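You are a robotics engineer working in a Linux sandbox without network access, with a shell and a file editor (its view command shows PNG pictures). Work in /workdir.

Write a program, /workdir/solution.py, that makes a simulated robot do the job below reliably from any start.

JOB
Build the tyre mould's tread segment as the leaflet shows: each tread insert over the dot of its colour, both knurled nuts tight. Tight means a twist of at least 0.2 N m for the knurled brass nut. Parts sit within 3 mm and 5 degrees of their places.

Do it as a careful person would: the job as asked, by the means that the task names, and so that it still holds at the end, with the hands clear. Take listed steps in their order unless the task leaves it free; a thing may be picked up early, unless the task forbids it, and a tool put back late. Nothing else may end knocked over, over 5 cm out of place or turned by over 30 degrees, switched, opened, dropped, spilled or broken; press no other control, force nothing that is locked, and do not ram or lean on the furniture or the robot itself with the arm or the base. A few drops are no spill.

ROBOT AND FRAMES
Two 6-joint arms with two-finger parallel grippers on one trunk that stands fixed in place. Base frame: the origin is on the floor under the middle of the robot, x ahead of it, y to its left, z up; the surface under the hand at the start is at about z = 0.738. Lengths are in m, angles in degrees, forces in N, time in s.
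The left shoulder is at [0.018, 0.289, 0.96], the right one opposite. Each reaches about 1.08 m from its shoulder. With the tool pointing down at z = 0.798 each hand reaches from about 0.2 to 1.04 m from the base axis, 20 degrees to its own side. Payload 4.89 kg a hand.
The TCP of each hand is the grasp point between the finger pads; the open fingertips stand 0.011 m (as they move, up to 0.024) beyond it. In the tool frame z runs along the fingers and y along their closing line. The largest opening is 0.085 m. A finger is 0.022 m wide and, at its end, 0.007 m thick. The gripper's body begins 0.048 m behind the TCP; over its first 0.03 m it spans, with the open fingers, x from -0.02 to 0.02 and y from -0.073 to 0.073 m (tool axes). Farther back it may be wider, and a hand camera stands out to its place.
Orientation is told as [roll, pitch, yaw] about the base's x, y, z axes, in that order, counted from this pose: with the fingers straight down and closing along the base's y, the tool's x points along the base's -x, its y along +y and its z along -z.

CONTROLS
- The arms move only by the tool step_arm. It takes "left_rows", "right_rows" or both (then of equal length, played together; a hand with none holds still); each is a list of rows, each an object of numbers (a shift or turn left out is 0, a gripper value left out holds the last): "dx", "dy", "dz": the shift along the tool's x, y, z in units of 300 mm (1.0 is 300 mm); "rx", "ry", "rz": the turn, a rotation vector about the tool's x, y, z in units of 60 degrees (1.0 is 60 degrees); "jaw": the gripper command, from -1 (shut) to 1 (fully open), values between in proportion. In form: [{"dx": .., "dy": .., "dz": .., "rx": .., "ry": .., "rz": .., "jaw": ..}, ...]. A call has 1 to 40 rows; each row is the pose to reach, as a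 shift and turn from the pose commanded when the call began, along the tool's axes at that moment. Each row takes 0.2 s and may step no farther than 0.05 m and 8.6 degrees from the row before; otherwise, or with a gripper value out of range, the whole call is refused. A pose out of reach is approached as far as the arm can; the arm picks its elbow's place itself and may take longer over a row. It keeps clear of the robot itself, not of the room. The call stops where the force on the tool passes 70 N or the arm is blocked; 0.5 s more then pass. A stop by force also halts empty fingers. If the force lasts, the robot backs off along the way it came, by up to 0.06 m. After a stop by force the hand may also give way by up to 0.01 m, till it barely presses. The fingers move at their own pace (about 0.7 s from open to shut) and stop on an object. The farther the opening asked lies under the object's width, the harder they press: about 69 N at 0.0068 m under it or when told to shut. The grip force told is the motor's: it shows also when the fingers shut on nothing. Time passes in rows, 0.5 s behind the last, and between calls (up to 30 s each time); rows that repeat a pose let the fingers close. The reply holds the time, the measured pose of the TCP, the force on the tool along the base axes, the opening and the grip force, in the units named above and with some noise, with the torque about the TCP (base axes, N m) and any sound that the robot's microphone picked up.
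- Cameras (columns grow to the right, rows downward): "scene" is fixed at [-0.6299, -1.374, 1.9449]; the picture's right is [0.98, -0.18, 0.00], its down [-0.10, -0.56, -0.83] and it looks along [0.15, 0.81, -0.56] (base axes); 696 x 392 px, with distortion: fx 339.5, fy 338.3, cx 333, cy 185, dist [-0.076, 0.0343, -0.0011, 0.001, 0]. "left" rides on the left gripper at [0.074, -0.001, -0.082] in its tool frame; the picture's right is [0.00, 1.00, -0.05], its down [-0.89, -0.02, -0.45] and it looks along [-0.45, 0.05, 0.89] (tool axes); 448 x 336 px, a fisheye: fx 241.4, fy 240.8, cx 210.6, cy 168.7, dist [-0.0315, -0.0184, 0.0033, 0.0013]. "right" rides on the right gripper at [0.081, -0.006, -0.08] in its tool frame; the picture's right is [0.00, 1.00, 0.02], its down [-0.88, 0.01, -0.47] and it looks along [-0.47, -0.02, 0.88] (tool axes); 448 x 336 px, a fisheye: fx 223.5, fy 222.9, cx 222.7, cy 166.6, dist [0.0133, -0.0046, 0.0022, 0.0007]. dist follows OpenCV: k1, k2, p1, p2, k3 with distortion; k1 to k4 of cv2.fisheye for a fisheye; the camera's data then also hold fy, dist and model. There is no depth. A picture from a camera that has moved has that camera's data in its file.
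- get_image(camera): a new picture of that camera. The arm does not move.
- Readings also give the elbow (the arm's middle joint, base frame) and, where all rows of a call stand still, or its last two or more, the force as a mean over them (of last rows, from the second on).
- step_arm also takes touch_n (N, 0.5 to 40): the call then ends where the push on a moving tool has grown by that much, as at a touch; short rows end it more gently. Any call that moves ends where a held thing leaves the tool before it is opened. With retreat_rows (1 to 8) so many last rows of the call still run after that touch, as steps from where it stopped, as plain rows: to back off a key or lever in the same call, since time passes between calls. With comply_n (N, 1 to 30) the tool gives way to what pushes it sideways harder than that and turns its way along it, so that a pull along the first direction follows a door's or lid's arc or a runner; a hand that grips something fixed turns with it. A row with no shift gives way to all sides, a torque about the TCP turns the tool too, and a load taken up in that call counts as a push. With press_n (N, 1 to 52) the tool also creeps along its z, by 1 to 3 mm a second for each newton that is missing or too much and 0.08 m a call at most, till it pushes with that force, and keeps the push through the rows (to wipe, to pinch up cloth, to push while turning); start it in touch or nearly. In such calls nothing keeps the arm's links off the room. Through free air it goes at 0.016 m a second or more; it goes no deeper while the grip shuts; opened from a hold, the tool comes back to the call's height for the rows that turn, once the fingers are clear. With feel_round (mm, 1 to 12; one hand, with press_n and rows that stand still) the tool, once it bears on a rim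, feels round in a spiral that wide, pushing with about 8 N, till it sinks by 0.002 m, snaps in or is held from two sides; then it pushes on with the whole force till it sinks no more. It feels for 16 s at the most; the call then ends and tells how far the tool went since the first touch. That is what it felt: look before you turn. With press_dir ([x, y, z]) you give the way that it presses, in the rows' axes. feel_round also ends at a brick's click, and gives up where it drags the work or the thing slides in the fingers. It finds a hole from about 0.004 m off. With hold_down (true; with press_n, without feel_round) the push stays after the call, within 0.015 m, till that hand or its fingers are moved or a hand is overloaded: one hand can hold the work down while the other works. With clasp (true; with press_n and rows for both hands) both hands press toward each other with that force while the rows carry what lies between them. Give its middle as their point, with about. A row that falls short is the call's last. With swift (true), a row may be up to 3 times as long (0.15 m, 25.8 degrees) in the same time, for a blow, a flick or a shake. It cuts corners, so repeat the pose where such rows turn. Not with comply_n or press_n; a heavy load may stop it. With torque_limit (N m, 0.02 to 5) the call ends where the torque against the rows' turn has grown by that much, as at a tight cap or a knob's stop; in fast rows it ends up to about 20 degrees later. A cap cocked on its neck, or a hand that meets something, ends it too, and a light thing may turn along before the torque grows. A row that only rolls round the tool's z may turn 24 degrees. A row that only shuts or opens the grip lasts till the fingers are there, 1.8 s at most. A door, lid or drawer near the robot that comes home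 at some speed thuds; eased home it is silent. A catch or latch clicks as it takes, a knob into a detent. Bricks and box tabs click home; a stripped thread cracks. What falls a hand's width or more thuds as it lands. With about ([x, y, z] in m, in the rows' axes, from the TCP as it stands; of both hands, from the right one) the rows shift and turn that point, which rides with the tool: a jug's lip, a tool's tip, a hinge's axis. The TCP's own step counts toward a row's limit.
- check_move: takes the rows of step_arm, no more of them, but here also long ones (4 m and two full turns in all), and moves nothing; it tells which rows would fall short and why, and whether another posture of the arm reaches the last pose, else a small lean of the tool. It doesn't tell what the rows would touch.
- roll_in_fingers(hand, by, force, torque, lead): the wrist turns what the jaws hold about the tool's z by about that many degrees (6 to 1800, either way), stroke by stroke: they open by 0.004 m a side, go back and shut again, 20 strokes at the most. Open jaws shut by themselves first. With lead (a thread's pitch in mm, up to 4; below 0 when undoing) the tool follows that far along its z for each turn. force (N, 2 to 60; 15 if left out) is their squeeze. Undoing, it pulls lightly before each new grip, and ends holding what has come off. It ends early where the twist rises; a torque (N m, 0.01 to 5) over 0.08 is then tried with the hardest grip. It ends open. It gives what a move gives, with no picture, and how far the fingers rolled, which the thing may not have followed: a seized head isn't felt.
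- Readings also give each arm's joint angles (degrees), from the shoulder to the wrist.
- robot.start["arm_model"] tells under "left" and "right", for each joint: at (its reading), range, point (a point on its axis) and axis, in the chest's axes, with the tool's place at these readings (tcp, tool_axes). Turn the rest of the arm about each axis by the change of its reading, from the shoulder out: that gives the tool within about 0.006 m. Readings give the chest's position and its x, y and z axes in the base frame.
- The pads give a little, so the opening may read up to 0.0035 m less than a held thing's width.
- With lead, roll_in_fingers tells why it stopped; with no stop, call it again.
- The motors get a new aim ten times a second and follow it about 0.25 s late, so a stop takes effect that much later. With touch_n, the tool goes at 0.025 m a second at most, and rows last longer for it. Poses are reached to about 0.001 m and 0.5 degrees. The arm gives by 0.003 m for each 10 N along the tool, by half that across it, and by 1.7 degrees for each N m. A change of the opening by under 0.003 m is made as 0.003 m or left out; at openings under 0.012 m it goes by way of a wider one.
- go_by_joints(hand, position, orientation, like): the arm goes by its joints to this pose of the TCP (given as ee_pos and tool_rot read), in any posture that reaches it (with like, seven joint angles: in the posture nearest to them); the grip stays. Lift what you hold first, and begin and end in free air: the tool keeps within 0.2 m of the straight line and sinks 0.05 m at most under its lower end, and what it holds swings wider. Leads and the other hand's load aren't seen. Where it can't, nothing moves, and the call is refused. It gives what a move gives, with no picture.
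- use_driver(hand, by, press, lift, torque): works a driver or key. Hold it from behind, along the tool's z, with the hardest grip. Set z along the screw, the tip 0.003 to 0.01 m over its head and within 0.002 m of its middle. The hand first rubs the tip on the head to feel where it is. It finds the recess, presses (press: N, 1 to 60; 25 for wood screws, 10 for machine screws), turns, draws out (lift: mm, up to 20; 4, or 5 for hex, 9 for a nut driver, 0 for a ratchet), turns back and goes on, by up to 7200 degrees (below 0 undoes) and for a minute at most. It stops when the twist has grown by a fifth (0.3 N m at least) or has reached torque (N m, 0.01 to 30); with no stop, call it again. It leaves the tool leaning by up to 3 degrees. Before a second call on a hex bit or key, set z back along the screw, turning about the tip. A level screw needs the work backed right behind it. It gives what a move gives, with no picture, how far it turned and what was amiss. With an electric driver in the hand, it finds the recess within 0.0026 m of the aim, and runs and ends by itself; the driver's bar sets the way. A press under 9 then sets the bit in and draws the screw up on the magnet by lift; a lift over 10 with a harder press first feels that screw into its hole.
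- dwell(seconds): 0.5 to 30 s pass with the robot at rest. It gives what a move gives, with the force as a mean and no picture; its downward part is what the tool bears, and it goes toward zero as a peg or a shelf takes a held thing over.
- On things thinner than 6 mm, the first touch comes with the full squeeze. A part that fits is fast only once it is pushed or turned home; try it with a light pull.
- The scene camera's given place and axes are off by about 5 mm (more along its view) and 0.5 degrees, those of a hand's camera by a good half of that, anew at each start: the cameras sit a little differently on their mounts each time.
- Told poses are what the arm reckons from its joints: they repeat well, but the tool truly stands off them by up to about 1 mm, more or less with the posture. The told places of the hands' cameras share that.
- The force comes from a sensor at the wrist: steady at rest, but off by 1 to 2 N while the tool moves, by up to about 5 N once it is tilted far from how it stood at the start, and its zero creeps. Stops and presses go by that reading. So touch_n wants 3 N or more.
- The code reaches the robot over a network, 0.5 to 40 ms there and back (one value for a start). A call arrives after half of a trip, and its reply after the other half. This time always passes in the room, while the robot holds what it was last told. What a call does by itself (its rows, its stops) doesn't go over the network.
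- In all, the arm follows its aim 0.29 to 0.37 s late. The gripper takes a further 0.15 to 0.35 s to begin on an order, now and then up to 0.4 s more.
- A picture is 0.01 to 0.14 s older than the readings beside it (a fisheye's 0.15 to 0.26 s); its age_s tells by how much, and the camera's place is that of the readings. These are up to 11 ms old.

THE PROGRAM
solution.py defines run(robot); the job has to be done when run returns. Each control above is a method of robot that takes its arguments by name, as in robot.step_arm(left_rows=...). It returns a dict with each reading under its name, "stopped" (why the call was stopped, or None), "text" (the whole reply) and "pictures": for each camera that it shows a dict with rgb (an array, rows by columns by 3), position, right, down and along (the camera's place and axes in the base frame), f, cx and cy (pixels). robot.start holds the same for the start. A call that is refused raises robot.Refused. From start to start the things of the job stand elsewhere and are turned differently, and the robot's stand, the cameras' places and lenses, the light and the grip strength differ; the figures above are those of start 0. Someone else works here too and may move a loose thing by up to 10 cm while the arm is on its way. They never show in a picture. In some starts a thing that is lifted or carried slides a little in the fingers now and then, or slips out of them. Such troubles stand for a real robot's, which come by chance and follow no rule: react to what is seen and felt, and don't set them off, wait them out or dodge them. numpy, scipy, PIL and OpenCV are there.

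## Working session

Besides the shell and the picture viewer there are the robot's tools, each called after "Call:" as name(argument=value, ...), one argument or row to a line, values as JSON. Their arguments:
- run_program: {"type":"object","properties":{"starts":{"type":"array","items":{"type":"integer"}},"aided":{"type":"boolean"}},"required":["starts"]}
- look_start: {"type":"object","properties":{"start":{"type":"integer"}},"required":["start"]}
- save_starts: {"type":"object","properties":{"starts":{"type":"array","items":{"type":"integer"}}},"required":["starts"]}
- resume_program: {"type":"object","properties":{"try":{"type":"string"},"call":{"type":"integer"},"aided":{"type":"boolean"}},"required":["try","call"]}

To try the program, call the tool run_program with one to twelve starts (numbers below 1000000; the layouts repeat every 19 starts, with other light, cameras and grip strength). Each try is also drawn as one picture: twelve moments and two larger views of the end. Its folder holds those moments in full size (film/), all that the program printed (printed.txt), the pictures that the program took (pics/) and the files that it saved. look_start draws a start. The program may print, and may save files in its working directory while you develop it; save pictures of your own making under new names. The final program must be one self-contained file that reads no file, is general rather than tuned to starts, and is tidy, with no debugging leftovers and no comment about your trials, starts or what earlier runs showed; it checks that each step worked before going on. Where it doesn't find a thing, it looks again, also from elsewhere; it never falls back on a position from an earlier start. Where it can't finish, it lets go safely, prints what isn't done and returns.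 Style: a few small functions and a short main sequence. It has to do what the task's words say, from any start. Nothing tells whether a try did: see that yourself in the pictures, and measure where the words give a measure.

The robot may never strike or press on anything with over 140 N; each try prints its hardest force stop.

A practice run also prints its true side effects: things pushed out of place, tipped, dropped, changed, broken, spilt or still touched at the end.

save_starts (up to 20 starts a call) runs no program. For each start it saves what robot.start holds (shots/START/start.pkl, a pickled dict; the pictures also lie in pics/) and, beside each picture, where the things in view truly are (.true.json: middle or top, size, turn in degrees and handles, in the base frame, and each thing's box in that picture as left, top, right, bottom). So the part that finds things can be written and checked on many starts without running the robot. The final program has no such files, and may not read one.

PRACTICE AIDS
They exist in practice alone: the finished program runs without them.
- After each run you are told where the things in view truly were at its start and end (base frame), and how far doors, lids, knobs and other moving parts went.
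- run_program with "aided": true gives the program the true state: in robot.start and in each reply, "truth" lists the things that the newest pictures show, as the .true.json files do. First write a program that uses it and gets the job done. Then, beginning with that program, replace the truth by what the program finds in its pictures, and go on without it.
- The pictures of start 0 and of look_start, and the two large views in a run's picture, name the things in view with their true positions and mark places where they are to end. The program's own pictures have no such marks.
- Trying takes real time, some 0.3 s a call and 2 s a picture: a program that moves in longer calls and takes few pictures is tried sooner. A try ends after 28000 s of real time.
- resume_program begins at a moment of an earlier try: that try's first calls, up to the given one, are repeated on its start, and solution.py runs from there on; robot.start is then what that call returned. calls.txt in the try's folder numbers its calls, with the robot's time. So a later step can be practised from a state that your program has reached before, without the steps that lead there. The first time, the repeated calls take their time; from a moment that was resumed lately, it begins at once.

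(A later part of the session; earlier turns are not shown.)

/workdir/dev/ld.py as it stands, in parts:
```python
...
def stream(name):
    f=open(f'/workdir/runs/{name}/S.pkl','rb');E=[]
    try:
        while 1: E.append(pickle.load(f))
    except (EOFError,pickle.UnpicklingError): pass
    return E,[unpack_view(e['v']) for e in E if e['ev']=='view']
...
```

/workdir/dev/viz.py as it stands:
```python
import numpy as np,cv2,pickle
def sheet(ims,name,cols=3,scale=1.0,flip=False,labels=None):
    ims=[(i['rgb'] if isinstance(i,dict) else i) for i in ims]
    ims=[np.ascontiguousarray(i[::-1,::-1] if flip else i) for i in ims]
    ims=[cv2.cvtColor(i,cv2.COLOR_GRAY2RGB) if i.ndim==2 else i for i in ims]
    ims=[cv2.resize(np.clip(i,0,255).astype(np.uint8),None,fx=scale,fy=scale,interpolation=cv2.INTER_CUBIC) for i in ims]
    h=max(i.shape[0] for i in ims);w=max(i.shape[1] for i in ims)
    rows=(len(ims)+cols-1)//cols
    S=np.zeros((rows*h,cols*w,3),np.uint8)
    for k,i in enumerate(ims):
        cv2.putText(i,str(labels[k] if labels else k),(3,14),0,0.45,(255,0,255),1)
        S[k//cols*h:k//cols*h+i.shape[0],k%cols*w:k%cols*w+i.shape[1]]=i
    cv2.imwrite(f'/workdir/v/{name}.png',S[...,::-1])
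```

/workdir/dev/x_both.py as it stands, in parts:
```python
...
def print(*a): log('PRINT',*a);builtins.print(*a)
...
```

```bash
cd /workdir/dev && cat s8_grip.py x_log.py x_drop.py
```

```text
# ---------------------------------------------------------------- choosing grips

Grip = collections.namedtuple("Grip", "cost arm part hold width")
Way = collections.namedtuple("Way", "cost goal take give meeting")
TIP_HEIGHTS = {**dict.fromkeys(DOTS, [8, 14]), "pin": [18], "dowel": [16], "plate": [23], "clamp": [22], "nut": [4]}
SQUEEZE, SLACK = 8 * MM, 9 * MM
PITCH, TORQUE = 1.25, 0.4


def resting(up):
    """The turn that lays a part on that one of its sides which faces away from this direction."""
    return turn(swing(np.sign(up) * (abs(up) == abs(up).max()), Z))


def holds(part):
    """The ways to hold the part from above: a cost, the tool's pose in the part's frame, and the width."""
    rest = resting(part.pose[2, :3])
    points, middle = put(rest, part.shape.points * part.size), put(rest, part.shape.middle * part.size)
    if rest[2, 2] > 0.5:
        middle, tips = 0 * middle, np.multiply(TIP_HEIGHTS[part.kind], part.size)
        ways = tips, range(0, 360, 90 if part.shape.width else 360), (0, -4, 4, -9, 9), (0, -14, 14, -28, 28)
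    else:
        tips = sorted({max(points[:, 2].min() + 2.2 * MM, points[:, 2].max() - depth * MM) for depth in (11, 20)})
        ways = tips, range(0, 360, 90), (0, -6, 6, -12, 12, -14, 14, -45, 45), (0, -15, 15)
    for tip, spin, aside, lean in itertools.product(*ways):
        frame = shift(*middle[:2], tip) @ turn(spin * Z) @ shift(aside * MM)
        local = put(inv(frame), points)
        between = local[(abs(local[:, 0]) < 11 * MM) & (local[:, 2] > MM)]
        if len(between) and np.ptp(between[:, 0]) > 7.5 * MM and np.ptp(between[:, 1]) < 0.06:
            width, pivot = np.ptp(between[:, 1]), 11 * MM * (np.cos(np.radians(lean)) + abs(np.sin(np.radians(lean))))
            tool = frame @ shift(0, between[:, 1].min() + width / 2, pivot) @ turn(lean * Y) @ DOWN
            x, y, z = put(inv(tool), points).T
            pressed = (abs(x) < 11 * MM) & (z < 11 * MM) & (abs(y) > width / 2 - 0.6 * MM)
            if pressed.any() and np.hypot(np.ptp(x[pressed]), np.ptp(z[pressed])) > 6 * MM:
                cost = abs(aside) ** 0.5 + abs(lean) / 3 + (tip - tips[0]) / MM + 4 * (spin % 180 > 0)
                yield cost, inv(rest) @ tool @ shift(z=11 * MM - fingertip(width)), width


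def trouble(arm, tool, width, but):
    """What speaks against working the fingers at this pose: reach, grips that missed there, things close by."""
    cost = 2 * arm.strain(tool) + sum(15 / (1 + np.sum(((tool - miss) * [2, 2, 2, 100]) ** 2)) for miss in arm.misses)
    if cost == np.inf:
        return cost
    cloud = np.vstack([gripper_cloud(round(opening, 3)) for opening in (width, width + SLACK)])
    gaps = arm.bench.gaps(put(tool, cloud), but) / MM
    return cost + (np.maximum(7 - gaps, 0) ** 3).sum() / 10 if gaps.min() > 0.2 else np.inf


def grips(arm, part):
    """For each way to hold the part, the best grip of this arm."""
    likes = part.likes()
    if not part.shape.width and abs(part.pose[2, 2]) < 0.7:
        rolled = part.pose @ turn(heading(part.pose[2]) * Z)
        ends = [np.eye(4)] + [shift(*2 * part.shape.middle * part.size) @ turn(180 * X)] * (part.kind == "dowel")
        likes = [part.at(rolled @ end) for end in ends]
    elif abs(part.pose[2, 2]) < 0.7:
        likes = [part]
    return [min((Grip(cost + trouble(arm, like.pose @ hold, width, part), arm, like, hold, width) for like in likes),
                key=lambda grip: grip.cost) for cost, hold, width in holds(likes[0])]


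def meeting(take, give):
    """The two tools' poses for passing a part from one grip to the other in the air; None if they would touch."""
    bench, sign = take.arm.bench, take.arm.sign
    for like in take.part.at(np.eye(4)).likes(90):
        first, second = take.hold, like.pose @ give.hold
        part = shift(max(bench.base[0, 3] - 0.1, 0.42), 0, bench.base[2, 3] + 0.1)
        part[:3, :3] = Rotation.align_vectors([-sign * Y - Z, sign * Y - Z], [first[:3, 2], second[:3, 2]])[0].as_matrix()
        tools = [part @ shift(*-like.middle) @ hold for hold in (first, second)]
        points = put(inv(second) @ first, gripper_cloud(round(take.width + SLACK, 3)))[:, None]
        blocks = gripper_blocks(give.width + SLACK)
        apart = norm(np.maximum(abs(points - blocks.mean(1)) - np.ptp(blocks, axis=1) / 2, 0)).min()
        if apart > 4 * MM and take.arm.strain(tools[0]) + give.arm.strain(tools[1]) < 1:
            return tools


def plan(arms, part, goal):
    """The ways to bring the part to the goal, the best first; one that has to be tipped over passes from hand to hand."""
    takes, gives = ({arm: grips(arm, thing) for arm in arms} for thing in (part, goal))
    if resting(part.pose[2, :3])[2] @ resting(goal.pose[2, :3])[2] > 0.5:
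        pairs = [pair for arm in arms for pair in zip(takes[arm], gives[arm])]
    else:
        pairs = [pair for arm in arms for pair in itertools.product(cheapest(takes[arm])[:40], cheapest(gives[arm.other])[:5])]
    least = min((give.cost for arm in arms for give in gives[arm]), default=0)
    for way in cheapest(Way(take.cost + give.cost - least + 8 * norm(part.middle - take.arm.shoulder), goal, take, give, None)
                        for take, give in pairs if give.cost < np.inf):
        tools = way.take.arm is not way.give.arm and meeting(way.take, way.give)
        if way.take.arm is way.give.arm or tools:
            yield way._replace(meeting=tools)


def cheapest(choices):
    return sorted((choice for choice in choices if choice.cost < np.inf), key=lambda choice: choice.cost)


def laid_out(arm, part):
    """The part, on the side that is now under it, at the roomiest place on the felt that the arm reaches."""
    bench = arm.bench
    level = part.at(turn(swing(part.pose[:3, :3] @ resting(part.pose[2, :3])[2, :3], Z)) @ part.pose)
    foot = np.append(level.middle[:2], level.points[:, 2].min())
    spots = put(bench.board.pose, [np.multiply((x, y, 0), bench.size) for x in range(-260, 261, 20) for y in (-82, -20, 40)])
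    places = [part.at(shift(*spot - foot) @ level.pose) for spot in spots if arm.strain(shift(*spot) @ DOWN) < np.inf]
    things = np.vstack([thing.points for thing in bench.fixed + bench.loose])
    return max(places, key=lambda place: (bench.gaps(place.points).min() > -MM, norm(things - place.middle).min()))


def choose_way(arms, part, goal):
    """The way to the goal or, for a part that is hemmed in or upside down, to a free place on the felt."""
    ways = [*itertools.islice((way for way in plan(arms, part, goal) if way.give.hold[2, 2] < -0.99), 1)]
    if not ways or ways[0].cost > 24:
        tipped = part.at(part.pose @ turn(90 * Y * (part.pose[2, 2] < -0.7)))
        ways += itertools.islice(plan(arms, part, laid_out(nearest(arms, part), tipped)), 1)
    if not ways:
        raise Failed(f"there is no way to grip the {part.kind}")
    return min(ways, key=lambda way: way.cost + 10 * (way.goal is not goal))


# ---------------------------------------------------------------- handling parts

def grasp(grip, tool):
    """Feels the way to the tool's pose and shuts the fingers on the part."""
    arm = grip.arm
    if arm.creep(tool) > 2.5 * MM:
        raise Failed(f"the fingers met something on their way to the {grip.part.kind}")
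    miss = inv(arm.pose) @ tool
    arm.stay(opening=grip.width - SQUEEZE if grip.width > 0.02 else 0)
    if not -2.5 * MM < arm.opening - grip.width < 1.3 * MM + 0.02 * grip.width:
        arm.stay(opening=max(arm.opening, grip.width) + SLACK)
        raise Failed(f"the fingers did not find the {grip.part.kind}")
    arm.held = grip.part.at(shift(miss[0, 3], 0, miss[2, 3]) @ inv(grip.hold))


def release(arm):
    arm.stay(opening=arm.opening + SLACK)
    arm.held = None


def pick(grip):
    arm, tool = grip.arm, grip.part.pose @ grip.hold
    arm.misses.append(tool)
    arm.other.park()
    arm.travel(arm.hover(tool @ shift(z=-0.06), grip.width + SLACK), grip.width + SLACK)
    grasp(grip, tool)
    arm.misses.pop()


def hand_over(take, give, tools):
    """Passes the part to the other hand, which grips it from another side."""
    take.arm.travel(tools[0])
    give.arm.travel(tools[1] @ shift(z=-0.06), give.width + SLACK)
    grasp(give, take.arm.pose @ inv(tools[0]) @ tools[1])
    release(take.arm)
    take.arm.creep(take.arm.pose @ shift(z=-0.05))
    take.arm.park()


def check_hold(arm):
    """Looks whether the part has slid in the fingers, and takes note of where it is now."""
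    view = arm.look()
    part = arm.held.at(view.tool @ arm.held.pose)
    tries = [fit(part.at(shift(z=-drop * MM) @ part.pose), [view], [0.7, 0.2, 2 if drop else 0.3, 0.2, 0.5, 0.2],
                 view.tool[:3, :3], reaches=(3, 2, 2)) for drop in (0, -3, 2, 4, 6, 8, 10, 12)]
    seen = max(tries, key=lambda seen: seen.score - 5 * norm(seen.middle - part.middle))
    if norm(seen.middle - part.middle) > 2 * MM and seen.score > max(tries[0].score + 0.05, FAINT):
        arm.held = seen.at(inv(view.tool) @ seen.pose)


def set_down(arm, place):
    """Puts the held part down on the felt."""
    tool = place.pose @ inv(arm.held.pose)
    arm.travel(arm.hover(tool))
    arm.creep(shift(z=-3 * MM) @ tool)
    place.score = SURE
    arm.bench.loose.append(place)
    release(arm)


def seat(arm, place, step):
    """Sets the held part over its place and presses it on; feels round for the way in if it sticks."""
    arm.travel(arm.hover(shift(*step.entry) @ place.pose @ inv(arm.held.pose)))
    check_hold(arm)
    home = place.pose @ inv(arm.held.pose)
    if arm.creep(shift(*step.entry) @ home) > 6 * MM:
        raise Failed(f"something is in the way of the {place.kind}")
    if step.entry[:2].any():
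        arm.creep(shift(z=(arm.pose - home)[2, 3]) @ home)
    arm.lower(home[2, 3])
    for options in [{"press_n": 12}] + 2 * [{"press_n": 18, "feel_round": 4}]:
        arm.stay(6, **options)
        if (arm.pose - home)[2, 3] < -8 * MM:
            raise Failed(f"nothing bears the {place.kind}")
        if (arm.pose - home)[2, 3] > step.caught:
            check_hold(arm)
        if (arm.pose @ arm.held.pose - place.pose)[2, 3] < step.caught:
            return roll(arm, 600) if place.kind == "nut" else release(arm)
    raise Failed(f"the {place.kind} did not go in")


def roll(arm, degrees):
    """Screws the nut on, and lets go of it; tells whether it has come tight."""
    arm.held = None
    stopped = arm.call(arm.robot.roll_in_fingers, hand=arm.hand, by=degrees, lead=PITCH, torque=TORQUE)
    return "torque asked" in str(stopped)


def tighten(arms, nut):
    """Grips the nut on its stud and turns it until the wrist feels the torque."""
    grip = choose_way(arms, nut, nut).take
    pick(grip)
    if not any(roll(grip.arm, 1800) for _ in range(4)):
        raise Failed("the nut did not come tight")


def push_home(arms, goal):
    """Presses on a part with the tips of the shut fingers; tells how high it stands, or None if they miss it."""
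    grip = min((grip for arm in arms for grip in grips(arm, goal) if grip.hold[2, 2] < -0.99),
               key=lambda grip: grip.cost + 20 * norm(grip.arm.pose[:3, 3] - goal.middle))
    arm, top = grip.arm, goal.points[norm((goal.points - goal.pose[:3, 3])[:, :2]) < 12 * MM, 2].max()
    tool = grip.part.pose @ grip.hold @ shift(y=17 * MM * (goal.kind == "clamp"))
    tool[2, 3] = top + fingertip(0)
    arm.other.park()
    arm.travel(arm.hover(shift(z=0.02) @ tool), 0)
    arm.creep(shift(z=-4 * MM) @ tool)
    for force in (20, 52, 52):
        if (arm.pose - tool)[2, 3] > 0.7 * MM:
            arm.stay(7, press_n=force, comply_n=2)
    proud = (arm.pose - tool)[2, 3]
    return proud if proud > -3 * MM else None


def inspect(arms, goal):
    """The part as the pictures show it on its place; None if it is not there."""
    arm = min(arms, key=lambda arm: norm(arm.pose[:3, 3] - goal.middle))
    views, others = look_closely(arm, goal.middle), arm.bench.near(goal.middle)
    arm.bench.follow(views)
    seen = best_first(fit(goal.at(shift(z=proud * MM) @ goal.pose), views, [2, 2, 2, 0.3, 0.3, 1], others=others)
                      for proud in (0, 4, 8))[0]
    aside, askew = norm((seen.middle - goal.middle)[:2]), norm(turn_of(inv(goal.pose) @ seen.pose))
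    return seen if seen.score > LIKELY and aside < 3 * MM and askew < 5 else None


def secure(arms, goal):
    """Drives the part home if it stands proud; tells how high it stands then, or None if it is not on its place."""
    if goal.kind == "dowel":  # the cameras hardly tell it from its empty hole
        proud = push_home(arms, goal)
        inspect(arms, goal)
        return proud
    seen = inspect(arms, goal)
    if seen and (goal.kind == "nut" or seen.middle[2] > goal.middle[2] + 1.2 * MM):
        tighten(arms, seen) if goal.kind == "nut" else push_home(arms, goal)
        seen = inspect(arms, goal)
    return seen and seen.middle[2] - goal.middle[2]




# ---- dev logging
import pickle,time,traceback,builtins
np.set_printoptions(precision=1,suppress=True,linewidth=200)
LOG=open('log.txt','w');STREAM=open('S.pkl','wb');ST=dict(n=0,t=0,truth=[],views=0,arms=None)
def log(*a): builtins.print(f"[{ST['n']} {ST['t']:.0f}s]",*a,file=LOG,flush=True)
def print(*a): log('PRINT',*a);builtins.print(*a)
def six(T): return np.append(T[:3,3]*1000,turn_of(T)).round(1)
def kind_(t):
    n=t['name'].split()[-1]
    return t['name'].split('-')[0] if n=='insert' else n
def dump(**k): pickle.dump(k,STREAM);STREAM.flush()
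def pp(p): return (p.kind,p.pose,p.scale,p.score)
def state(b): return dict(base=b.base,scale=b.scale,fixed=[pp(p) for p in b.fixed],placed=[pp(p) for p in b.placed],loose=[pp(p) for p in b.loose],tried=[pp(p) for p in b.tried])
def vs_truth(p,axes=np.eye(3)):
    T=[t for t in ST['truth'] if kind_(t)==p.kind]
    if not T: return 'T:none'
    t=min(T,key=lambda t:norm(t['centre']-p.middle));pts=p.points;c=p.middle
    return f"T:{(t['centre']-c)@axes*1000} y{wrap(t['yaw']-heading(p.pose[:,0])) if p.shape.width else 0:.0f} t{t.get('tilt')}/{np.degrees(np.arccos(p.pose[2,2]*.999999)):.0f}"
class Proxy:
    def __init__(s,r): s.r=r;s.start=r.start;s.Refused=r.Refused
    def __getattr__(s,name):
        def call(**k):
            rep=getattr(s.r,name)(**k);ST['n']+=1;ST['t']=rep.get('time_s',ST['t'])
            if rep.get('truth'): ST['truth']=rep['truth']
            st=rep.get('stopped')
            if ST['t']>2800: raise SystemError('too long')
            if st and not any(w in st for w in('as much as was asked','it sank','torque asked')): log('  STOP',name,st[:250])
            snd=[l for l in rep.get('text','').split('\n') if 'sound' in l.lower() or 'heard' in l.lower()]
            if snd: log('  SOUND',snd)
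            dump(ev='call',name=name,n=ST['n'],args=k,rep={a:b for a,b in rep.items() if a not in('pictures',)})
            return rep
        return call
def wrap_(owner,name,after=None,before=None):
    f=owner[name] if isinstance(owner,dict) else getattr(owner,name)
    def g(*a,**k):
        c=before(*a,**k) if before else None
        r=f(*a,**k)
        if after: after(r,c,*a,**k)
        return r
    owner.__setitem__(name,g) if isinstance(owner,dict) else setattr(owner,name,g)
G_=globals()
def on_view(v,c,arm,*a):
    v.id=ST['views'];ST['views']+=1
    d={k:v.__dict__[k] for k in ('focal','centre','lens','told','tool','opening','pose','id')};d['rgb']=v.rgb.astype(np.uint8)
    dump(ev='view',v=dict(d,hand=arm.hand,truth=ST['truth'],n=ST['n']))
wrap_(Arm,'view',on_view)
def on_bench(b,c,arms):
    ST['arms']=arms;log('bench',six(b.base),round(b.scale,4),[six(a.mount) for a in arms],six(inv(b.base)@arms[1].frame@b.base),'leaflet',six(inv(b.base)@b.fixed[-1].pose))
wrap_(G_,'find_bench',on_bench)
def on_parts(r,c,b,views,missing):
    log('survey',f'{time.process_time()-c:.0f}s','leaflet',six(inv(b.base)@b.fixed[-1].pose),' '.join(f'{p.kind}{p.score*100:.0f}'+'L'*bool(p.pose[2,2]<.7) for p in b.loose))
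def pre_parts(b,views,missing):
    dump(ev='survey',views=[v.id for v in views],missing=missing,state=state(b),n=ST['n']);return time.process_time()
wrap_(Bench,'find_parts',on_parts,pre_parts)
wrap_(Bench,'revise',lambda p,c,b,g,views,m:log('revise',g.kind,f'{g.score:.2f}','->',p.kind,f'{p.score:.2f}',len(views),'at',put(inv(b.base),p.middle)*1000,vs_truth(p)),
      lambda b,g,views,m:dump(ev='revise',guess=pp(g),views=[v.id for v in views],missing=m,state=state(b),n=ST['n']))
def desc(g):
    t=g.part.pose@g.hold
    return f'{g.arm.hand[0]}{g.cost:.0f}w{g.width*1000:.1f}l{np.degrees(np.arccos(-t[2,2]*.99999)):.0f}'
wrap_(G_,'choose_way',lambda w,c,arms,p,goal:log('== way',p.kind,desc(w.take),desc(w.give),'direct' if w.goal is goal else 'RELOCATE'))
def on_stay(r,c,arm,rows=1,**o):
    if 'opening' in o:
        if arm.read('finger_force')>10 or o['opening']<c[1]: log(f"  shut {o['opening']*1000:.1f} -> {arm.opening*1000:.1f} F{arm.read('finger_force')}",arm.read('ft_force'),six(inv(c[0])@arm.pose))
    else: log('  press',o.get('press_n'),o.get('feel_round',''),six(inv(ST['goal'])@arm.pose),arm.read('ft_force'),(r or '')[:200])
wrap_(Arm,'stay',on_stay,lambda arm,*a,**k:(arm.pose,arm.opening))
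def on_creep(r,c,arm,goal,*a,**k):
    ST['goal']=goal
    if r>1.5*MM: log('  creep',six(inv(goal)@arm.pose),arm.read('ft_force'))
wrap_(Arm,'creep',on_creep)
def on_hold(r,c,arm):
    was=c.at(arm.pose@c.pose);seen=arm.held.at(arm.pose@arm.held.pose)
    dump(ev='hold',view=ST['views']-1,part=pp(was),n=ST['n'],state=state(arm.bench))
    log('  hold',('SLID',(seen.middle-was.middle)@arm.pose[:3,:3]*1000,turn_of(inv(arm.pose)@seen.pose@inv(c.pose))) if arm.held is not c else '',f'w{arm.opening*1000:.1f}',vs_truth(was,arm.pose[:3,:3]))
wrap_(G_,'check_hold',on_hold,lambda arm:arm.held)
def pre_confirm(arms,goal): dump(ev='confirm',first=ST['views'],part=pp(goal),n=ST['n'],state=state(arms[0].bench))
wrap_(G_,'inspect',lambda r,c,arms,goal:log('  inspect',goal.kind,six(inv(goal.pose)@r.pose) if r else 'ABSENT',f'{r.score:.2f}' if r else '',vs_truth(goal,goal.pose[:3,:3])),pre_confirm)
wrap_(G_,'push_home',lambda r,c,arms,goal:log('  pushed',goal.kind,r and round(r*1000,1)))
wrap_(Bench,'find_fallen',lambda r,c,b,views,k:log('fallen',k,f'{time.process_time()-c[0]:.0f}s',[(round(p.score,2),put(inv(b.base),p.middle)*1000,vs_truth(p)) for p in b.loose[c[1]:]]),lambda b,v,k:(time.process_time(),len(b.loose)))
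wrap_(Bench,'follow',lambda r,c,b,v:b.mould[0].pose is not c and log('  FOLLOW',six(inv(b.base)@b.mould[0].pose)[[0,1,5]]),lambda b,v:b.mould[0].pose)
run_=run
def run(robot):
    try: run_(Proxy(robot))
    except Exception: log(traceback.format_exc());builtins.print('CRASH')
    log('end',f'cpu {time.process_time():.0f}')

DROP={(0.5572, 0.0617, 1.0776): (9, ['insert', 'pin', 'dowel', 'plate', 'clamp', 'nut']), (0.6387, 0.2435, 1.04): (10, ['insert', 'pin', 'dowel', 'plate', 'clamp', 'nut']), (0.672, 0.3448, 1.0749): (11, ['pin', 'dowel', 'plate', 'clamp', 'nut']), (0.5554, 0.2803, 1.032): (18, ['pin', 'dowel', 'plate', 'clamp', 'nut']), (0.5419, 0.1435, 1.0487): (1, ['dowel', 'plate', 'clamp', 'nut']), (0.4487, 0.394, 1.1048): (5, ['dowel', 'plate', 'clamp', 'nut']), (0.6044, 0.2077, 1.0119): (12, ['plate', 'clamp', 'nut']), (0.6381, 0.2375, 1.0751): (17, ['plate', 'clamp', 'nut']), (0.5589, 0.0438, 1.0893): (4, ['clamp', 'nut']), (0.6234, 0.3561, 1.0847): (13, ['clamp', 'nut']), (0.5741, 0.2462, 1.0254): (15, ['nut']), (0.5626, 0.3025, 1.0938): (16, ['nut'])}
def pre_seat(arm,place,step):
    if 'drops' not in ST:
        i,ST['drops']=DROP[min(DROP,key=lambda k:norm(np.subtract(k,arm.robot.start['left_ee_pos'])))];ST['rng']=np.random.default_rng(i+SEED)
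        ST['drops']=[ST['rng'].choice(list(DOTS)) if k=='insert' else k for k in ST['drops']]
    if place.kind in ST['drops'] and (place.kind in DOTS or ST['rng'].random()<.65):
        ST['drops'].remove(place.kind)
        end=shift(*step.entry)@place.pose@inv(arm.held.pose);back=unit((arm.pose-end)[:3,3]*[1,1,0])*ST['rng'].uniform(0,.05)
        arm.travel(arm.hover(shift(*back)@end));log('DROP',place.kind,put(inv(arm.bench.base),put(arm.pose,arm.held.middle))*1000)
        held=arm.held;release(arm);arm.held=held
        arm.call(lambda:dict(arm.reply,stopped='left the tool'))
wrap_(G_,'seat',None,pre_seat)
SEED=0
```

```bash
cd /workdir/dev && cat lg.sh calls.py pics.py trk.py fin.py; cat ld.py; ls ../runs | tail -15
```

```text
# usage: lg.sh run pattern before after [max]
grep -B$3 -A$4 -m${5:-1} -E "$2" /workdir/runs/$1/log.txt | sed 's/stopped in row.*hand): //; s/; the commanded.*//; s/  */ /g; s/\[ /[/g' | cut -c1-150
from ld import *
name,a,b=sys.argv[1],int(sys.argv[2]),int(sys.argv[3])
E,V=stream(name);B=[e for e in E if 'state' in e][0]['state']['base']
np.set_printoptions(precision=1)
for e in E:
    if e['ev']=='call' and a<=e['n']<=b and e['name']!='get_image':
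        h=e['args'].get('hand') or ('left' if 'left_rows' in e['args'] else 'right');r=e['rep']
        print(e['n'],h[0],{k:v for k,v in e['args'].items() if 'rows' not in k and k!='press_dir'},put(inv(B),r[h+'_ee_pos'])*1000,r[h+'_tool_rot'],'F',np.array(r[h+'_ft_force'])@B[:3,:3],'M',(np.array(r[h+'_moment'])@B[:3,:3]*100).round(),r[h+'_opening'],r[h+'_finger_force'],(r['stopped'] or '')[11:70])
from ld import *
E,V=stream(sys.argv[1])
sheet([min(V,key=lambda v:abs(v.n-int(n))).rgb.astype(np.uint8) for n in sys.argv[2:]],'a',3)
from ld import *
name,k=sys.argv[1:3];a,b=(int(x) for x in (sys.argv[3:5] or (0,9999)))
E,V=stream(name);B=[e for e in E if 'state' in e][0]['state']['base'];last=[]
np.set_printoptions(precision=0)
for e in E:
    if e['ev']=='call':
        for t in e['rep'].get('truth') or []:
            if kind(t)==k:
                c=np.append(put(inv(B),t['centre'])*1000,[wrap(t['yaw']-heading(B[:,0]))*bool(SHAPES[k].width),t.get('tilt',0)])
                if all(norm(c-l)>2.5 for l in last[-{'pin':8,'dowel':8}.get(k,3):]):
                    last.append(c)
                    if a<=e['n']<=b: print(e['n'],c,end='; ')
print()
from ld import *
for name in sys.argv[1:]:
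    f=open(f'/workdir/runs/{name}/S.pkl','rb');last={}
    try:
        while 1:
            e=pickle.load(f)
            if e['ev']!='call': continue
            T=e['rep'].get('truth') or []
            for k in set(map(kind,T)):
                L=[t for t in T if kind(t)==k]
                if len(L)=={'pin':4,'dowel':4,'plate':2,'clamp':2,'nut':2}.get(k,1): last[k]=L,e['n']
    except EOFError: pass
    c=last['carrier'][0][0];B=shift(*c['centre'])@turn(c['yaw']*Z)
    if put(inv(B),last['red'][0][0]['centre'])[0]>0: B=B@turn(180*Z)
    print(name,*[f"{k[:3]}:"+' '.join('(%.0f %.0f %.0f'%tuple(put(inv(B),t['centre'])*1000)+(f" t{t['tilt']}" if t.get('tilt') else '')+')' for t in last[k][0]) for k in(*DOTS,'pin','dowel','plate','clamp','nut')],'dowel seen at',last['dowel'][1])
import sys,time,pickle,glob;sys.path.insert(0,'/workdir/dev')
import os
for f in sorted(glob.glob('/workdir/dev/s[0-9]*.py')): exec(compile(open(f).read(),f,'exec'))
from viz import sheet
np.set_printoptions(precision=2,suppress=True,linewidth=170)
def unpack_view(d):
    v=View.__new__(View);v.__dict__.update(d);v.rgb=v.rgb.astype(np.float32);return v
def loadrun(name):
    D=pickle.load(open(f'/workdir/runs/{name}/P.pkl','rb'));D['V']=[unpack_view(d) for d in D['P']];return D
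def data(i):
    D=pickle.load(open(f'/workdir/dev/data/{i}.pkl','rb'));D['V']=[unpack_view(d) for d in D.pop('P')];return D
def kind(t):
    n=t['name'].split()[-1]
    return t['name'].split('-')[0] if n=='insert' else n
def crop(v,c,half,size=110):
    d=unit(np.array(c)-v.pose[:3,3]);T=shift(*c);x=unit(np.cross(v.pose[:3,1],d));T[:3,0]=-x;T[:3,1]=-np.cross(d,x)
    return sample(v.rgb,v.project(plane(T,half,half,2*half/size)))
def true_part(t,k):
    kd=kind(t);sh=SHAPES[kd]
    return Part(kd,shift(*t['centre'])@turn(t['yaw']*Z)@shift(*-sh.middle*k*MM),k)
def over(v,parts,half,size=300,c=None,others=(),draw=True):
    c=parts[0].middle if c is None else np.array(c)
    d=unit(c-v.pose[:3,3]);T=shift(*c);x=unit(np.cross(v.pose[:3,1],d));T[:3,0]=-x;T[:3,1]=-np.cross(d,x);T[:3,2]=d
    uv=v.project(plane(T,half,half,2*half/size)).astype(np.float32)
    im=np.clip(cv2.remap(v.rgb,uv,None,cv2.INTER_CUBIC),0,255).astype(np.uint8)
    for p in parts if draw else ():
        P,_=p.outline(v,[p,*others])
        if not len(P): continue
        ok=sample(v.clear,v.project(P))>.5
        r=(P-v.pose[:3,3])@T[:3,:3];q=r[:,:2]/r[:,2:]*norm(c-v.pose[:3,3])/(2*half/size)+size/2
        for a,o in zip(q,ok):
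            if abs(a).max()<2000: cv2.circle(im,tuple(np.round(a).astype(int)),1 if size>200 else 0,(255,0,0) if o else (0,0,255),-1)
    return im
def mosaic(V,b,parts=(),st=.0017,z=-20):
    T=b.base@shift(0.015,0.03,z*MM);G=plane(T,.52,.3,st)
    im=np.dstack([overlay(V,[v.rgb[...,c] for v in V],G) for c in range(3)]).clip(0,255).astype(np.uint8)[::-1].copy()
    for p in parts:
        q=put(inv(T),p.points)[:,:2]/st*[1,-1]+[im.shape[1]/2,im.shape[0]/2]
        cv2.polylines(im,[cv2.convexHull(q.astype(np.int32))],True,(255,0,0));cv2.putText(im,f'{p.kind[:3]}{p.score*100:.0f}',tuple(q.max(0).astype(int)),0,.33,(0,0,0))
    return im
def stream(name):
    f=open(f'/workdir/runs/{name}/S.pkl','rb');E=[]
    try:
        while 1: E.append(pickle.load(f))
    except (EOFError,pickle.UnpicklingError): pass
    return E,[unpack_view(e['v']) for e in E if e['ev']=='view']
def upart(t):
    p=Part(*t[:3]);p.score=t[3];return p
def ubench(s):
    b=Bench(s['base'],s['scale']);b.fixed,b.placed,b.loose=([upart(t) for t in s[k]] for k in('fixed','placed','loose'));b.mould=[b.fixed[0]]+b.fixed[2:4];return b
013_start7
013_start8
014_start4
015_start1
015_start10
015_start11
015_start12
015_start13
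015_start15
015_start16
015_start17
015_start18
015_start4
015_start5
015_start9
```

```bash
cd /workdir/dev && grep -n "fell short" -B6 ../runs/015_start15/log.txt | cut -c1-260 | head -40; echo; grep -n "DROP" -A14 ../runs/015_start5/log.txt | cut -c1-260 | head -70
```

```text
109-[466 816s] == way plate l0w17.0l0 l10w17.0l0 direct
110-[469 825s]   shut 0.0 -> 16.7 F73.6 [1.1 0.9 0.2] [-0.1  0.1 -0.   0.  -0.1  0. ]
111-[472 832s]   hold  w16.7 T:[0.2 0.3 0.5] y0 t0/0
112-[476 839s]   creep [ 0.1 -0.2 -1.8  0.  -0.  -0. ] [ 1.   0.8 -1.9]
113-[477 841s]   press 12  [-0.  -0.2 -1.5 -0.3  0.2  0. ] [-2.3  2.1  9.6] 
114-[486 854s]   inspect plate [-0.8  0.4  0.2  0.4  0.   0.2] 0.76 T:[-0.1 -0.3 -0.3] y180 t0/0
115:[491 862s] PRINT Trying again: the right arm fell short.
116-[498 874s]   FOLLOW [-0.3  1.1  0.1]
117-[498 874s]   inspect clamp ABSENT  T:[-322.5  -64.5  -20.9] y-29 t0/0
118:[503 882s] PRINT Trying again: the right arm fell short.
119-[510 894s]   inspect clamp ABSENT  T:[-322.5  -64.5  -20.9] y-29 t0/0
120:[515 902s] PRINT Trying again: the right arm fell short.
121-[522 913s]   inspect clamp ABSENT  T:[-322.5  -64.5  -20.9] y-29 t0/0
122:[527 922s] PRINT Trying again: the right arm fell short.
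123-[534 933s]   inspect clamp ABSENT  T:[-322.5  -64.5  -20.9] y-29 t0/0
124:[539 942s] PRINT Trying again: the right arm fell short.
125-[546 953s]   inspect clamp ABSENT  T:[-322.5  -64.5  -20.9] y-29 t0/0
126:[551 962s] PRINT Trying again: the right arm fell short.

82:[382 666s] DROP dowel [55.  21.4 58.5]
83-[383 667s] PRINT Trying again: the dowel slipped out of the fingers.
84-[387 679s]   pushed dowel None
85-[394 688s]   FOLLOW [-0.5 -0.7 -0.1]
86-[394 688s]   inspect dowel ABSENT  T:[ -4.2 -32.   28.6] y0 t92/0
87-[435 738s] survey 14s leaflet [  7. 186. -32.   0.   0.  78.] plate77 plate80 clamp74 clamp70 nut81 nut69 dowel49
88-[435 738s] fallen dowel 24s [(np.float64(0.32), array([-114.2,   -0.2,   13.2]), 'T:[-23.2 -63.9 -11. ] y0 t3/0')]
89-[442 779s] revise dowel 0.32 -> dowel 0.21 3 at [-113.6   -1.3   13.2] T:[-22.2 -63.1 -11. ] y0 t3/0
90-[442 779s] == way dowel l33w9.4l0 l26w9.4l0 direct
91-[445 791s]   shut 0.0 -> 7.4 F59.9 [2.9 1.7 0.8] [ 0.1 -0.8 -0.2  0.1 -0.   0. ]
92-[450 800s]   hold  w10.9 T:[ 42.2 -41.9  26.1] y0 t12/0
93-[451 801s]   creep [  1.5   4.  -35.4  -3.    0.3  -0.4] [ -0.6   1.2 -34.6]
94-[451 801s] PRINT Trying again: something is in the way of the dowel.
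95-[454 808s]   creep [ -0.5  -1.6 -58.4  -0.3   0.5  -0.2] [  1.    1.4 -31.6]
96-[458 819s]   pushed dowel None
```

```bash
cd /workdir/dev && python calls.py 015_start15 487 492; python - <<'E'
from ld import *
E,V=stream('015_start15')
for e in E:
    if e['ev']=='call' and e['n'] in(489,490,491): print(e['rep']['text'][:900]); print(e['args'].get('right_rows',[0])[-1])
E
sed -n 96,130p ../runs/015_start5/log.txt | cut -c1-200
```

```text
487 l {} [-571.5 -151.2  222. ] [0.0, -0.3, -0.2] F [-0.7  1.  -0.1] M [-12. -11.  -2.] 0.0851 0.1 
488 r {} [ 411.2 -146.6   54. ] [0.2, -0.2, -3.2] F [0.  0.  0.4] M [-3.  1.  0.] 0.0847 0.0 
490 r {} [ 393.  -158.3   53.7] [-0.1, 0.0, -9.7] F [ 0.1 -0.1  0.1] M [-2.  3. -2.] 0.0847 0.1 
491 r {} [ 392.3 -158.8   53.8] [0.0, 0.0, -10.3] F [0.3 0.5 0.1] M [-9.  7. -2.] 0.0847 0.1 
492 r {} [627.4 -91.2 220.8] [0.0, 0.0, 0.1] F [-0.4 -0.2  0.2] M [-2. -5. -3.] 0.0847 0.0 
taken
0
time_s: 861.5
left_ee_pos: [0.3517, 0.6007, 1.001]
left_tool_rot: [0.0, -0.3, -0.2]
left_ft_force: [0.7, 0.5, -0.5]
left_moment: [-0.06, 0.1, -0.02]
left_opening: 0.0851
left_finger_force: 0.0
left_joint angles: [-54.9, -22.3, 0.0, 128.7, 106.5, 89.8, -55.1]
left_elbow: [-0.027, 0.284, 1.3529]
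right_ee_pos: [0.2947, -0.3622, 0.8326]
right_tool_rot: [-0.1, 0.0, -9.7]
right_ft_force: [-0.1, -0.1, 0.1]
right_moment: [0.03, 0.02, -0.02]
right_opening: 0.0847
right_finger_force: 0.1
right_joint angles: [-19.8, -25.7, 0.0, 158.9, 133.2, 90.1, -10.0]
right_elbow: [-0.111, -0.3511, 1.3431]
right hand out of reach, approached as far as the arm can: row 1 (row 1: the arm would meet the robot's body; short by 0.003 m and 1.0 degrees)
right joints allow a turn about the tool's z of: [180.0, -160.0]
chest position: [-0.0002, -0.0, 0.96]
chest axes: [[1.0, 0.0, 0.0001], [0.0, 1.0, 0.0], [-0.0001, 0.0,
{'dx': 0.2295350050935526, 'dy': 0.33605179935098173, 'dz': 0.0011906917370178387, 'rx': 0.004355720835195231, 'ry': 0.00204082518499372, 'rz': 0.6631736625177946}
time_s: 862.4
left_ee_pos: [0.3516, 0.6007, 1.001]
left_tool_rot: [0.0, -0.3, -0.2]
left_ft_force: [0.6, 0.9, -0.5]
left_moment: [-0.13, 0.08, -0.02]
left_opening: 0.0851
left_finger_force: 0.1
left_joint angles: [-54.9, -22.3, 0.0, 128.7, 106.5, 89.8, -55.2]
left_elbow: [-0.027, 0.284, 1.3529]
right_ee_pos: [0.2943, -0.3615, 0.8327]
right_tool_rot: [0.0, 0.0, -10.3]
right_ft_force: [0.5, -0.3, 0.1]
right_moment: [0.07, 0.09, -0.02]
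right_opening: 0.0847
right_finger_force: 0.1
right_joint angles: [-19.6, -25.8, 0.0, 158.9, 133.1, 90.1, -9.4]
right_elbow: [-0.1121, -0.351, 1.3431]
right hand out of reach, approached as far as the arm can: row 1 (row 1: the arm would meet the robot's body; short by 0.019 m and 6.0 degrees)
right joints allow a turn about the tool's z of: [0.0, -160.0]
chest position: [-0.0001, -0.0, 0.96]
chest axes: [[1.0, 0.0, 0.0], [0.0, 1.0, 0.0], [0.0, 0.0, 1.0]]
{'dx': 0.2200564600863379, 'dy': 0.2522039369791456, 'dz': -0.0006213082547090742, 'rx': -0.0016195135670014223, 'ry': 0.00048418564448544736, 'rz': 0.5548357377528553}
[458 819s]   pushed dowel None
[465 828s]   inspect dowel ABSENT  T:[-139.4  -94.    27.6] y0 t87/0
[472 839s] revise dowel 0.49 -> dowel 0.03 3 at [303.5 -65.2 -15.8] T:[  -6.9 -112.3    8. ] y0 t0/91
[479 851s] revise dowel 0.40 -> dowel 0.09 3 at [-239.5  -96.1   -7.5] T:[ 44.5 -31.    9.7] y0 t1/0
[520 901s] survey 22s leaflet [  5. 186. -32.   0.   0.  78.] plate84 plate77 clamp73 clamp37L nut71 nut76
[520 901s] fallen dowel 25s []
[561 980s] survey 24s leaflet [  7. 186. -32.   0.   0.  78.] plate83 plate79 clamp73 clamp47L nut68 nut82
[561 980s] fallen dowel 26s [(np.float64(0.21), array([-27.8, -47.2,  13.2]), 'T:[-26.4  55.5  16. ] y0 t87/0')]
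[567 1017s] revise dowel 0.21 -> dowel 0.05 3 at [-27.  -42.1  13.2] T:[-31.6  55.4  16. ] y0 t87/0
[608 1067s] survey 23s leaflet [  7. 186. -32.   0.   0.  78.] plate78 plate84 clamp74 clamp45L nut75 nut70 dowel27L
[608 1067s] fallen dowel 27s []
[614 1103s] revise dowel 0.27 -> dowel 0.27 3 at [ 430.9 -158.   -25.1] T:[61.7 29.6 17.3] y0 t0/91
[614 1103s] == way dowel r6w9.4l1 l26w9.4l0 direct
[616 1110s]   creep [ 0.2 -0.1 -6.5  0.1  0.   0.3] [ 0.8  0.2 -0.2]
[616 1110s] PRINT Trying again: the fingers met something on their way to the dowel.
[620 1122s]   pushed dowel None
[627 1130s]   inspect dowel ABSENT  T:[-143.   -97.4   27.6] y0 t87/0
[668 1179s] survey 22s leaflet [  5. 186. -32.   0.   0.  78.] plate84 plate77 clamp74 clamp38L nut71 nut75
[668 1179s] fallen dowel 24s []
[709 1258s] survey 23s leaflet [  7. 186. -32.   0.   0.  78.] plate83 plate79 clamp73 clamp48L nut82 nut66
[709 1258s] fallen dowel 24s []
[750 1339s] survey 22s leaflet [  7. 186. -32.   0.   0.  78.] plate78 plate83 clamp75 clamp43L nut75 nut69
[750 1339s] fallen dowel 24s []
[750 1339s] PRINT Giving up: no loose dowel was found. Not done: dowel, dowel, plate, plate, clamp, clamp, nut, nut.
[751 1372s] end cpu 411
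```

```bash
cd /workdir/dev && for s in 9 12 1; do echo "--- $s"; bash lg.sh 015_start$s "DROP clamp" 0 24; done
```

```text
--- 9
[820 1534s] DROP clamp [-109.5 1.5 94.7]
[821 1535s] PRINT Trying again: the clamp slipped out of the fingers.
[828 1548s] inspect clamp ABSENT T:[27.6 -17.9 32.2] y13 t7/0
[869 1597s] survey 13s leaflet [43. 190. -33.1 0. 0. 95. ] clamp70 nut68 nut74
[869 1597s] fallen clamp 108s []
[876 1638s] revise clamp 0.70 -> clamp 0.64 3 at [35.2 96.8 0.3] T:[0.2 -0.2 -0.5] y-0 t0/0
[876 1638s] == way clamp r3w50.6l0 r0w50.6l0 direct
[880 1648s] shut 42.6 -> 50.4 F39.8 [-0.3 0.5 1. ] [-0. -0. 0. 0. 0. -0.]
[884 1654s] hold w50.4 T:[5.2 -0.2 -3.4] y-0 t31/0
[885 1656s] creep [-6.5 1.6 3.7 -0.6 -1.8 -0.8] [-0.3 0.6 -1.3]
[885 1656s] PRINT Trying again: something is in the way of the clamp.
[888 1665s] creep [-0.2 -0.3 -8.3 -0.3 -0. 0.2] [-0.7 0. -0.6]
[897 1681s] inspect clamp ABSENT T:[25.4 -15. -0.8] y-4 t0/0
[904 1694s] revise clamp 0.40 -> clamp 0.51 3 at [-251.6 -116.8 0.2] T:[-8. -0.1 -0.4] y-180 t0/180
[904 1694s] == way clamp l0w50.6l0 r0w50.6l0 direct
[907 1702s] shut 42.6 -> 50.9 F39.4 [0.4 1.2 2.9] [-0.3 0.1 -0.2 0.3 0.3 -0.1]
[909 1710s] STOP step_arm the arm was blocked (forearm on something outside)
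[909 1710s] PRINT Trying again: the left arm was stopped: the arm was blocked (forearm on something outside)
[912 1722s] creep [-0.2 -0.2 -3.1 -0.1 0.1 -0.1] [0.1 0.3 -1.8]
[921 1737s] inspect clamp ABSENT T:[25.4 -15. -0.8] y-4 t0/0
[928 1750s] revise clamp 0.40 -> clamp 0.76 3 at [-252.4 -112.7 0.3] T:[0.9 -0.7 -0.5] y0 t0/0
[928 1750s] == way clamp l0w50.6l0 l1w50.6l0 direct
[931 1758s] shut 42.6 -> 50.9 F32.2 [0.6 -0.4 0.9] [0. 0. 0. -0. 0. -0.]
[934 1763s] hold w50.9 T:[-0.1 0.6 0.9] y-0 t0/0
[937 1767s] creep [0.3 -0.2 -49.1 0. -0. 0. ] [0.4 -0.1 -1.7]
--- 12
[710 1245s] DROP clamp [-102.4 3.3 93.3]
[711 1246s] PRINT Trying again: the clamp slipped out of the fingers.
[718 1260s] inspect clamp ABSENT T:[35.5 -162.5 -33.1] y28 t180/0
[759 1310s] survey 5s leaflet [7. 188. -32.5 0. 0. 84. ] clamp54 clamp69 nut68 nut73
[765 1323s] revise clamp 0.69 -> clamp 0.76 3 at [317.4 76.6 0.3] T:[-0.2 -0.1 -1.1] y-0 t0/0
[765 1323s] == way clamp r0w49.7l0 r1w49.7l0 direct
[769 1332s] shut 41.7 -> 49.6 F39.2 [-0.5 1.5 0.2] [-0.3 -0.5 0.1 -0. -0. -0. ]
[772 1338s] hold w49.6 T:[0.5 -0.7 0.5] y0 t0/0
[776 1346s] press 12 [0.2 -0.3 0.1 -0.3 0.1 0. ] [1.7 0.6 8.9] 
[785 1359s] FOLLOW [-0.6 0.8 0.5]
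[785 1359s] inspect clamp [-0.6 0.4 -0.1 0. 0.3 -0.7] 0.70 T:[-0.5 0.7 -0.1] y-1 t0/0
[792 1374s] revise clamp 0.54 -> clamp 0.50 3 at [-146.1 163.2 -11. ] T:[-0.7 -0.1 -0.8] y0 t180/0
[792 1374s] == way clamp l0w49.7l1 l1w49.7l0 direct
[796 1384s] shut 41.7 -> 49.6 F38.4 [-0.9 0.8 0.3] [-0. 0. 0. -0. 0. -0.]
[799 1391s] hold w49.6 T:[-0.3 0.5 0.5] y0 t180/0
[801 1394s] creep [-0. 0.1 -51.2 0. 0. 0.1] [-1.4 0.6 -1.5]
[802 1396s] press 12 [0.3 0.7 -34.8 -0.1 0.3 0.1] [-3.2 1.2 10.3] 
[803 1396s] hold w49.6 T:[0.3 -0.1 0.9] y0 t180/0
[804 1410s] press 18 4 [2. 0.9 -32.7 0.3 -1.4 1.2] [-1.1 0.3 -1.1] it sank and bears again, or is held from two sides
[805 1410s] hold ('SLID', array([-0.3, 0.1, 2.7]), array([0. , 0.2, 0. ])) w49.6 T:[0.4 0.7 -0.1] y-1 t175/2
[806 1427s] press 18 4 [2.3 0.5 -32.6 -0.1 -2.4 0.8] [-4.8 1.4 8.6] 
[807 1427s] hold w49.6 T:[0.5 -0. -2.8] y0 t175/2
[807 1427s] PRINT Trying again: the clamp did not go in.
[821 1455s] FOLLOW [-0. 1.2 -0.2]
[821 1455s] inspect clamp ABSENT T:[-221. -2.3 -1.1] y180 t0/0
--- 1
[1303 2416s] DROP clamp [-99.4 -14.5 94.8]
[1304 2417s] PRINT Trying again: the clamp slipped out of the fingers.
[1311 2430s] FOLLOW [-0.7 1. 0.2]
[1311 2430s] inspect clamp ABSENT T:[129.1 75.5 -21.4] y-100 t180/0
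[1352 2480s] survey 6s leaflet [57. 208. -33.8 0. 0. 99. ] clamp72 clamp52 nut87 nut43L
[1359 2500s] revise clamp 0.72 -> clamp 0.79 3 at [-150.8 158.6 -11.6] T:[-0.6 0.1 0.2] y-0 t0/0
[1359 2500s] == way clamp l0w51.7l0 l1w51.7l0 direct
[1362 2508s] shut 43.7 -> 51.5 F47.4 [-0.3 -0.6 -1.1] [-0. 0. -0.1 -0. 0. -0.5]
[1365 2514s] hold ('SLID', array([0.5, 0.2, 7.7]), array([0. , 0.4, 0. ])) w51.5 T:[1.6 0. 5.9] y0 t3/0
[1368 2518s] creep [-0.2 0.3 -52. -0. -0. -0. ] [0.1 -0.8 -2.3]
[1369 2519s] press 12 [-0.5 0.6 -52. -0.2 -0. 0. ] [-0.6 0.3 9.5] 
[1370 2519s] hold w51.5 T:[0.3 -0.7 -1.6] y-0 t3/0
[1371 2522s] press 18 4 [-0.5 -0.3 -32.8 -0.1 -1. -0.1] [-0.2 -1.2 -2.4] it sank and bears again, or is held from two sides
[1372 2522s] hold w51.5 T:[0.8 0.2 -1.7] y-0 t2/1
[1373 2528s] press 18 4 [-0.3 -0.5 1.6 -0.1 -1.3 -0.1] [-0.2 -0.5 -2.7] it sank and bears again, or is held from two sides
[1381 2539s] inspect clamp [-1.2 0.1 -0.3 -0.1 0.2 -0. ] 0.74 T:[-0.8 0.6 0.6] y-0 t0/0
[1387 2545s] revise clamp 0.52 -> clamp 0.49 3 at [-244.4 -74.7 0.2] T:[-0.7 0.2 0.4] y180 t180/0
[1387 2545s] == way clamp l0w51.7l0 l1w51.7l0 direct
[1391 2555s] shut 43.7 -> 51.5 F47.5 [0.1 0. -0.8] [0.1 -0. -0.1 -0.1 0. 0. ]
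[1394 2561s] hold w51.5 T:[0.1 -0.5 -0. ] y-180 t179/0
[1397 2565s] creep [-0.1 -0.4 -53.5 -0. -0. -0. ] [-0.3 -0.8 -1.8]
[1398 2567s] press 12 [-0. -0.8 -53.5 0.1 0.1 -0. ] [-1.6 -1.3 8.4] 
[1399 2567s] hold w51.5 T:[0.2 0.3 -0. ] y180 t180/0
[1400 2584s] press 18 4 [0. -2. -53.1 -0. 0.2 -0. ] [0.5 0.7 4.4] 
[1401 2584s] hold w51.5 T:[-0.1 0.4 -0.4] y180 t180/0
```

```bash
cd /workdir/dev && grep -E "revise.*t[0-9]+/1[5-8][0-9]$" -A4 ../runs/0{08,09,10,11,12,13,14,15}_*/log.txt | grep -E "revise.*/1[5-8][0-9]$|== way|PRINT" | sed 's/..\/runs\///; s/log.txt//; s/  */ /g' | cut -c1-170 | head -50
```

```text
013_start17/:[610 1092s] revise pin 0.37 -> pin 0.23 3 at [ 298.7 -151.7 -6.9] T:[-33.4 94.6 -20.1] y0 t86/152
013_start17/-[610 1092s] == way pin r9w9.0l28 l4w11.2l0 direct
013_start17/-[614 1104s] PRINT Trying again: the fingers did not find the pin.
015_start12/:[525 927s] revise plate 0.80 -> plate 0.25 3 at [ -99.6 -133.5 2.6] T:[-7.4 4.1 -0.4] y-174 t0/180
015_start12/-[525 927s] == way plate l7w17.2l0 r10w17.2l0 direct
015_start12/-[527 936s] PRINT Trying again: the fingers met something on their way to the plate.
015_start9/:[904 1694s] revise clamp 0.40 -> clamp 0.51 3 at [-251.6 -116.8 0.2] T:[-8. -0.1 -0.4] y-180 t0/180
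015_start9/-[904 1694s] == way clamp l0w50.6l0 r0w50.6l0 direct
015_start9/-[909 1710s] PRINT Trying again: the left arm was stopped: stopped in row 29 (left hand): the arm was blocked (forearm on something outside); the commanded posgrep: ../runs/010_*/log.txt: No such file or directory
grep: ../runs/011_*/log.txt: No such file or directory
grep: ../runs/014_*/log.txt: No such file or directory
```

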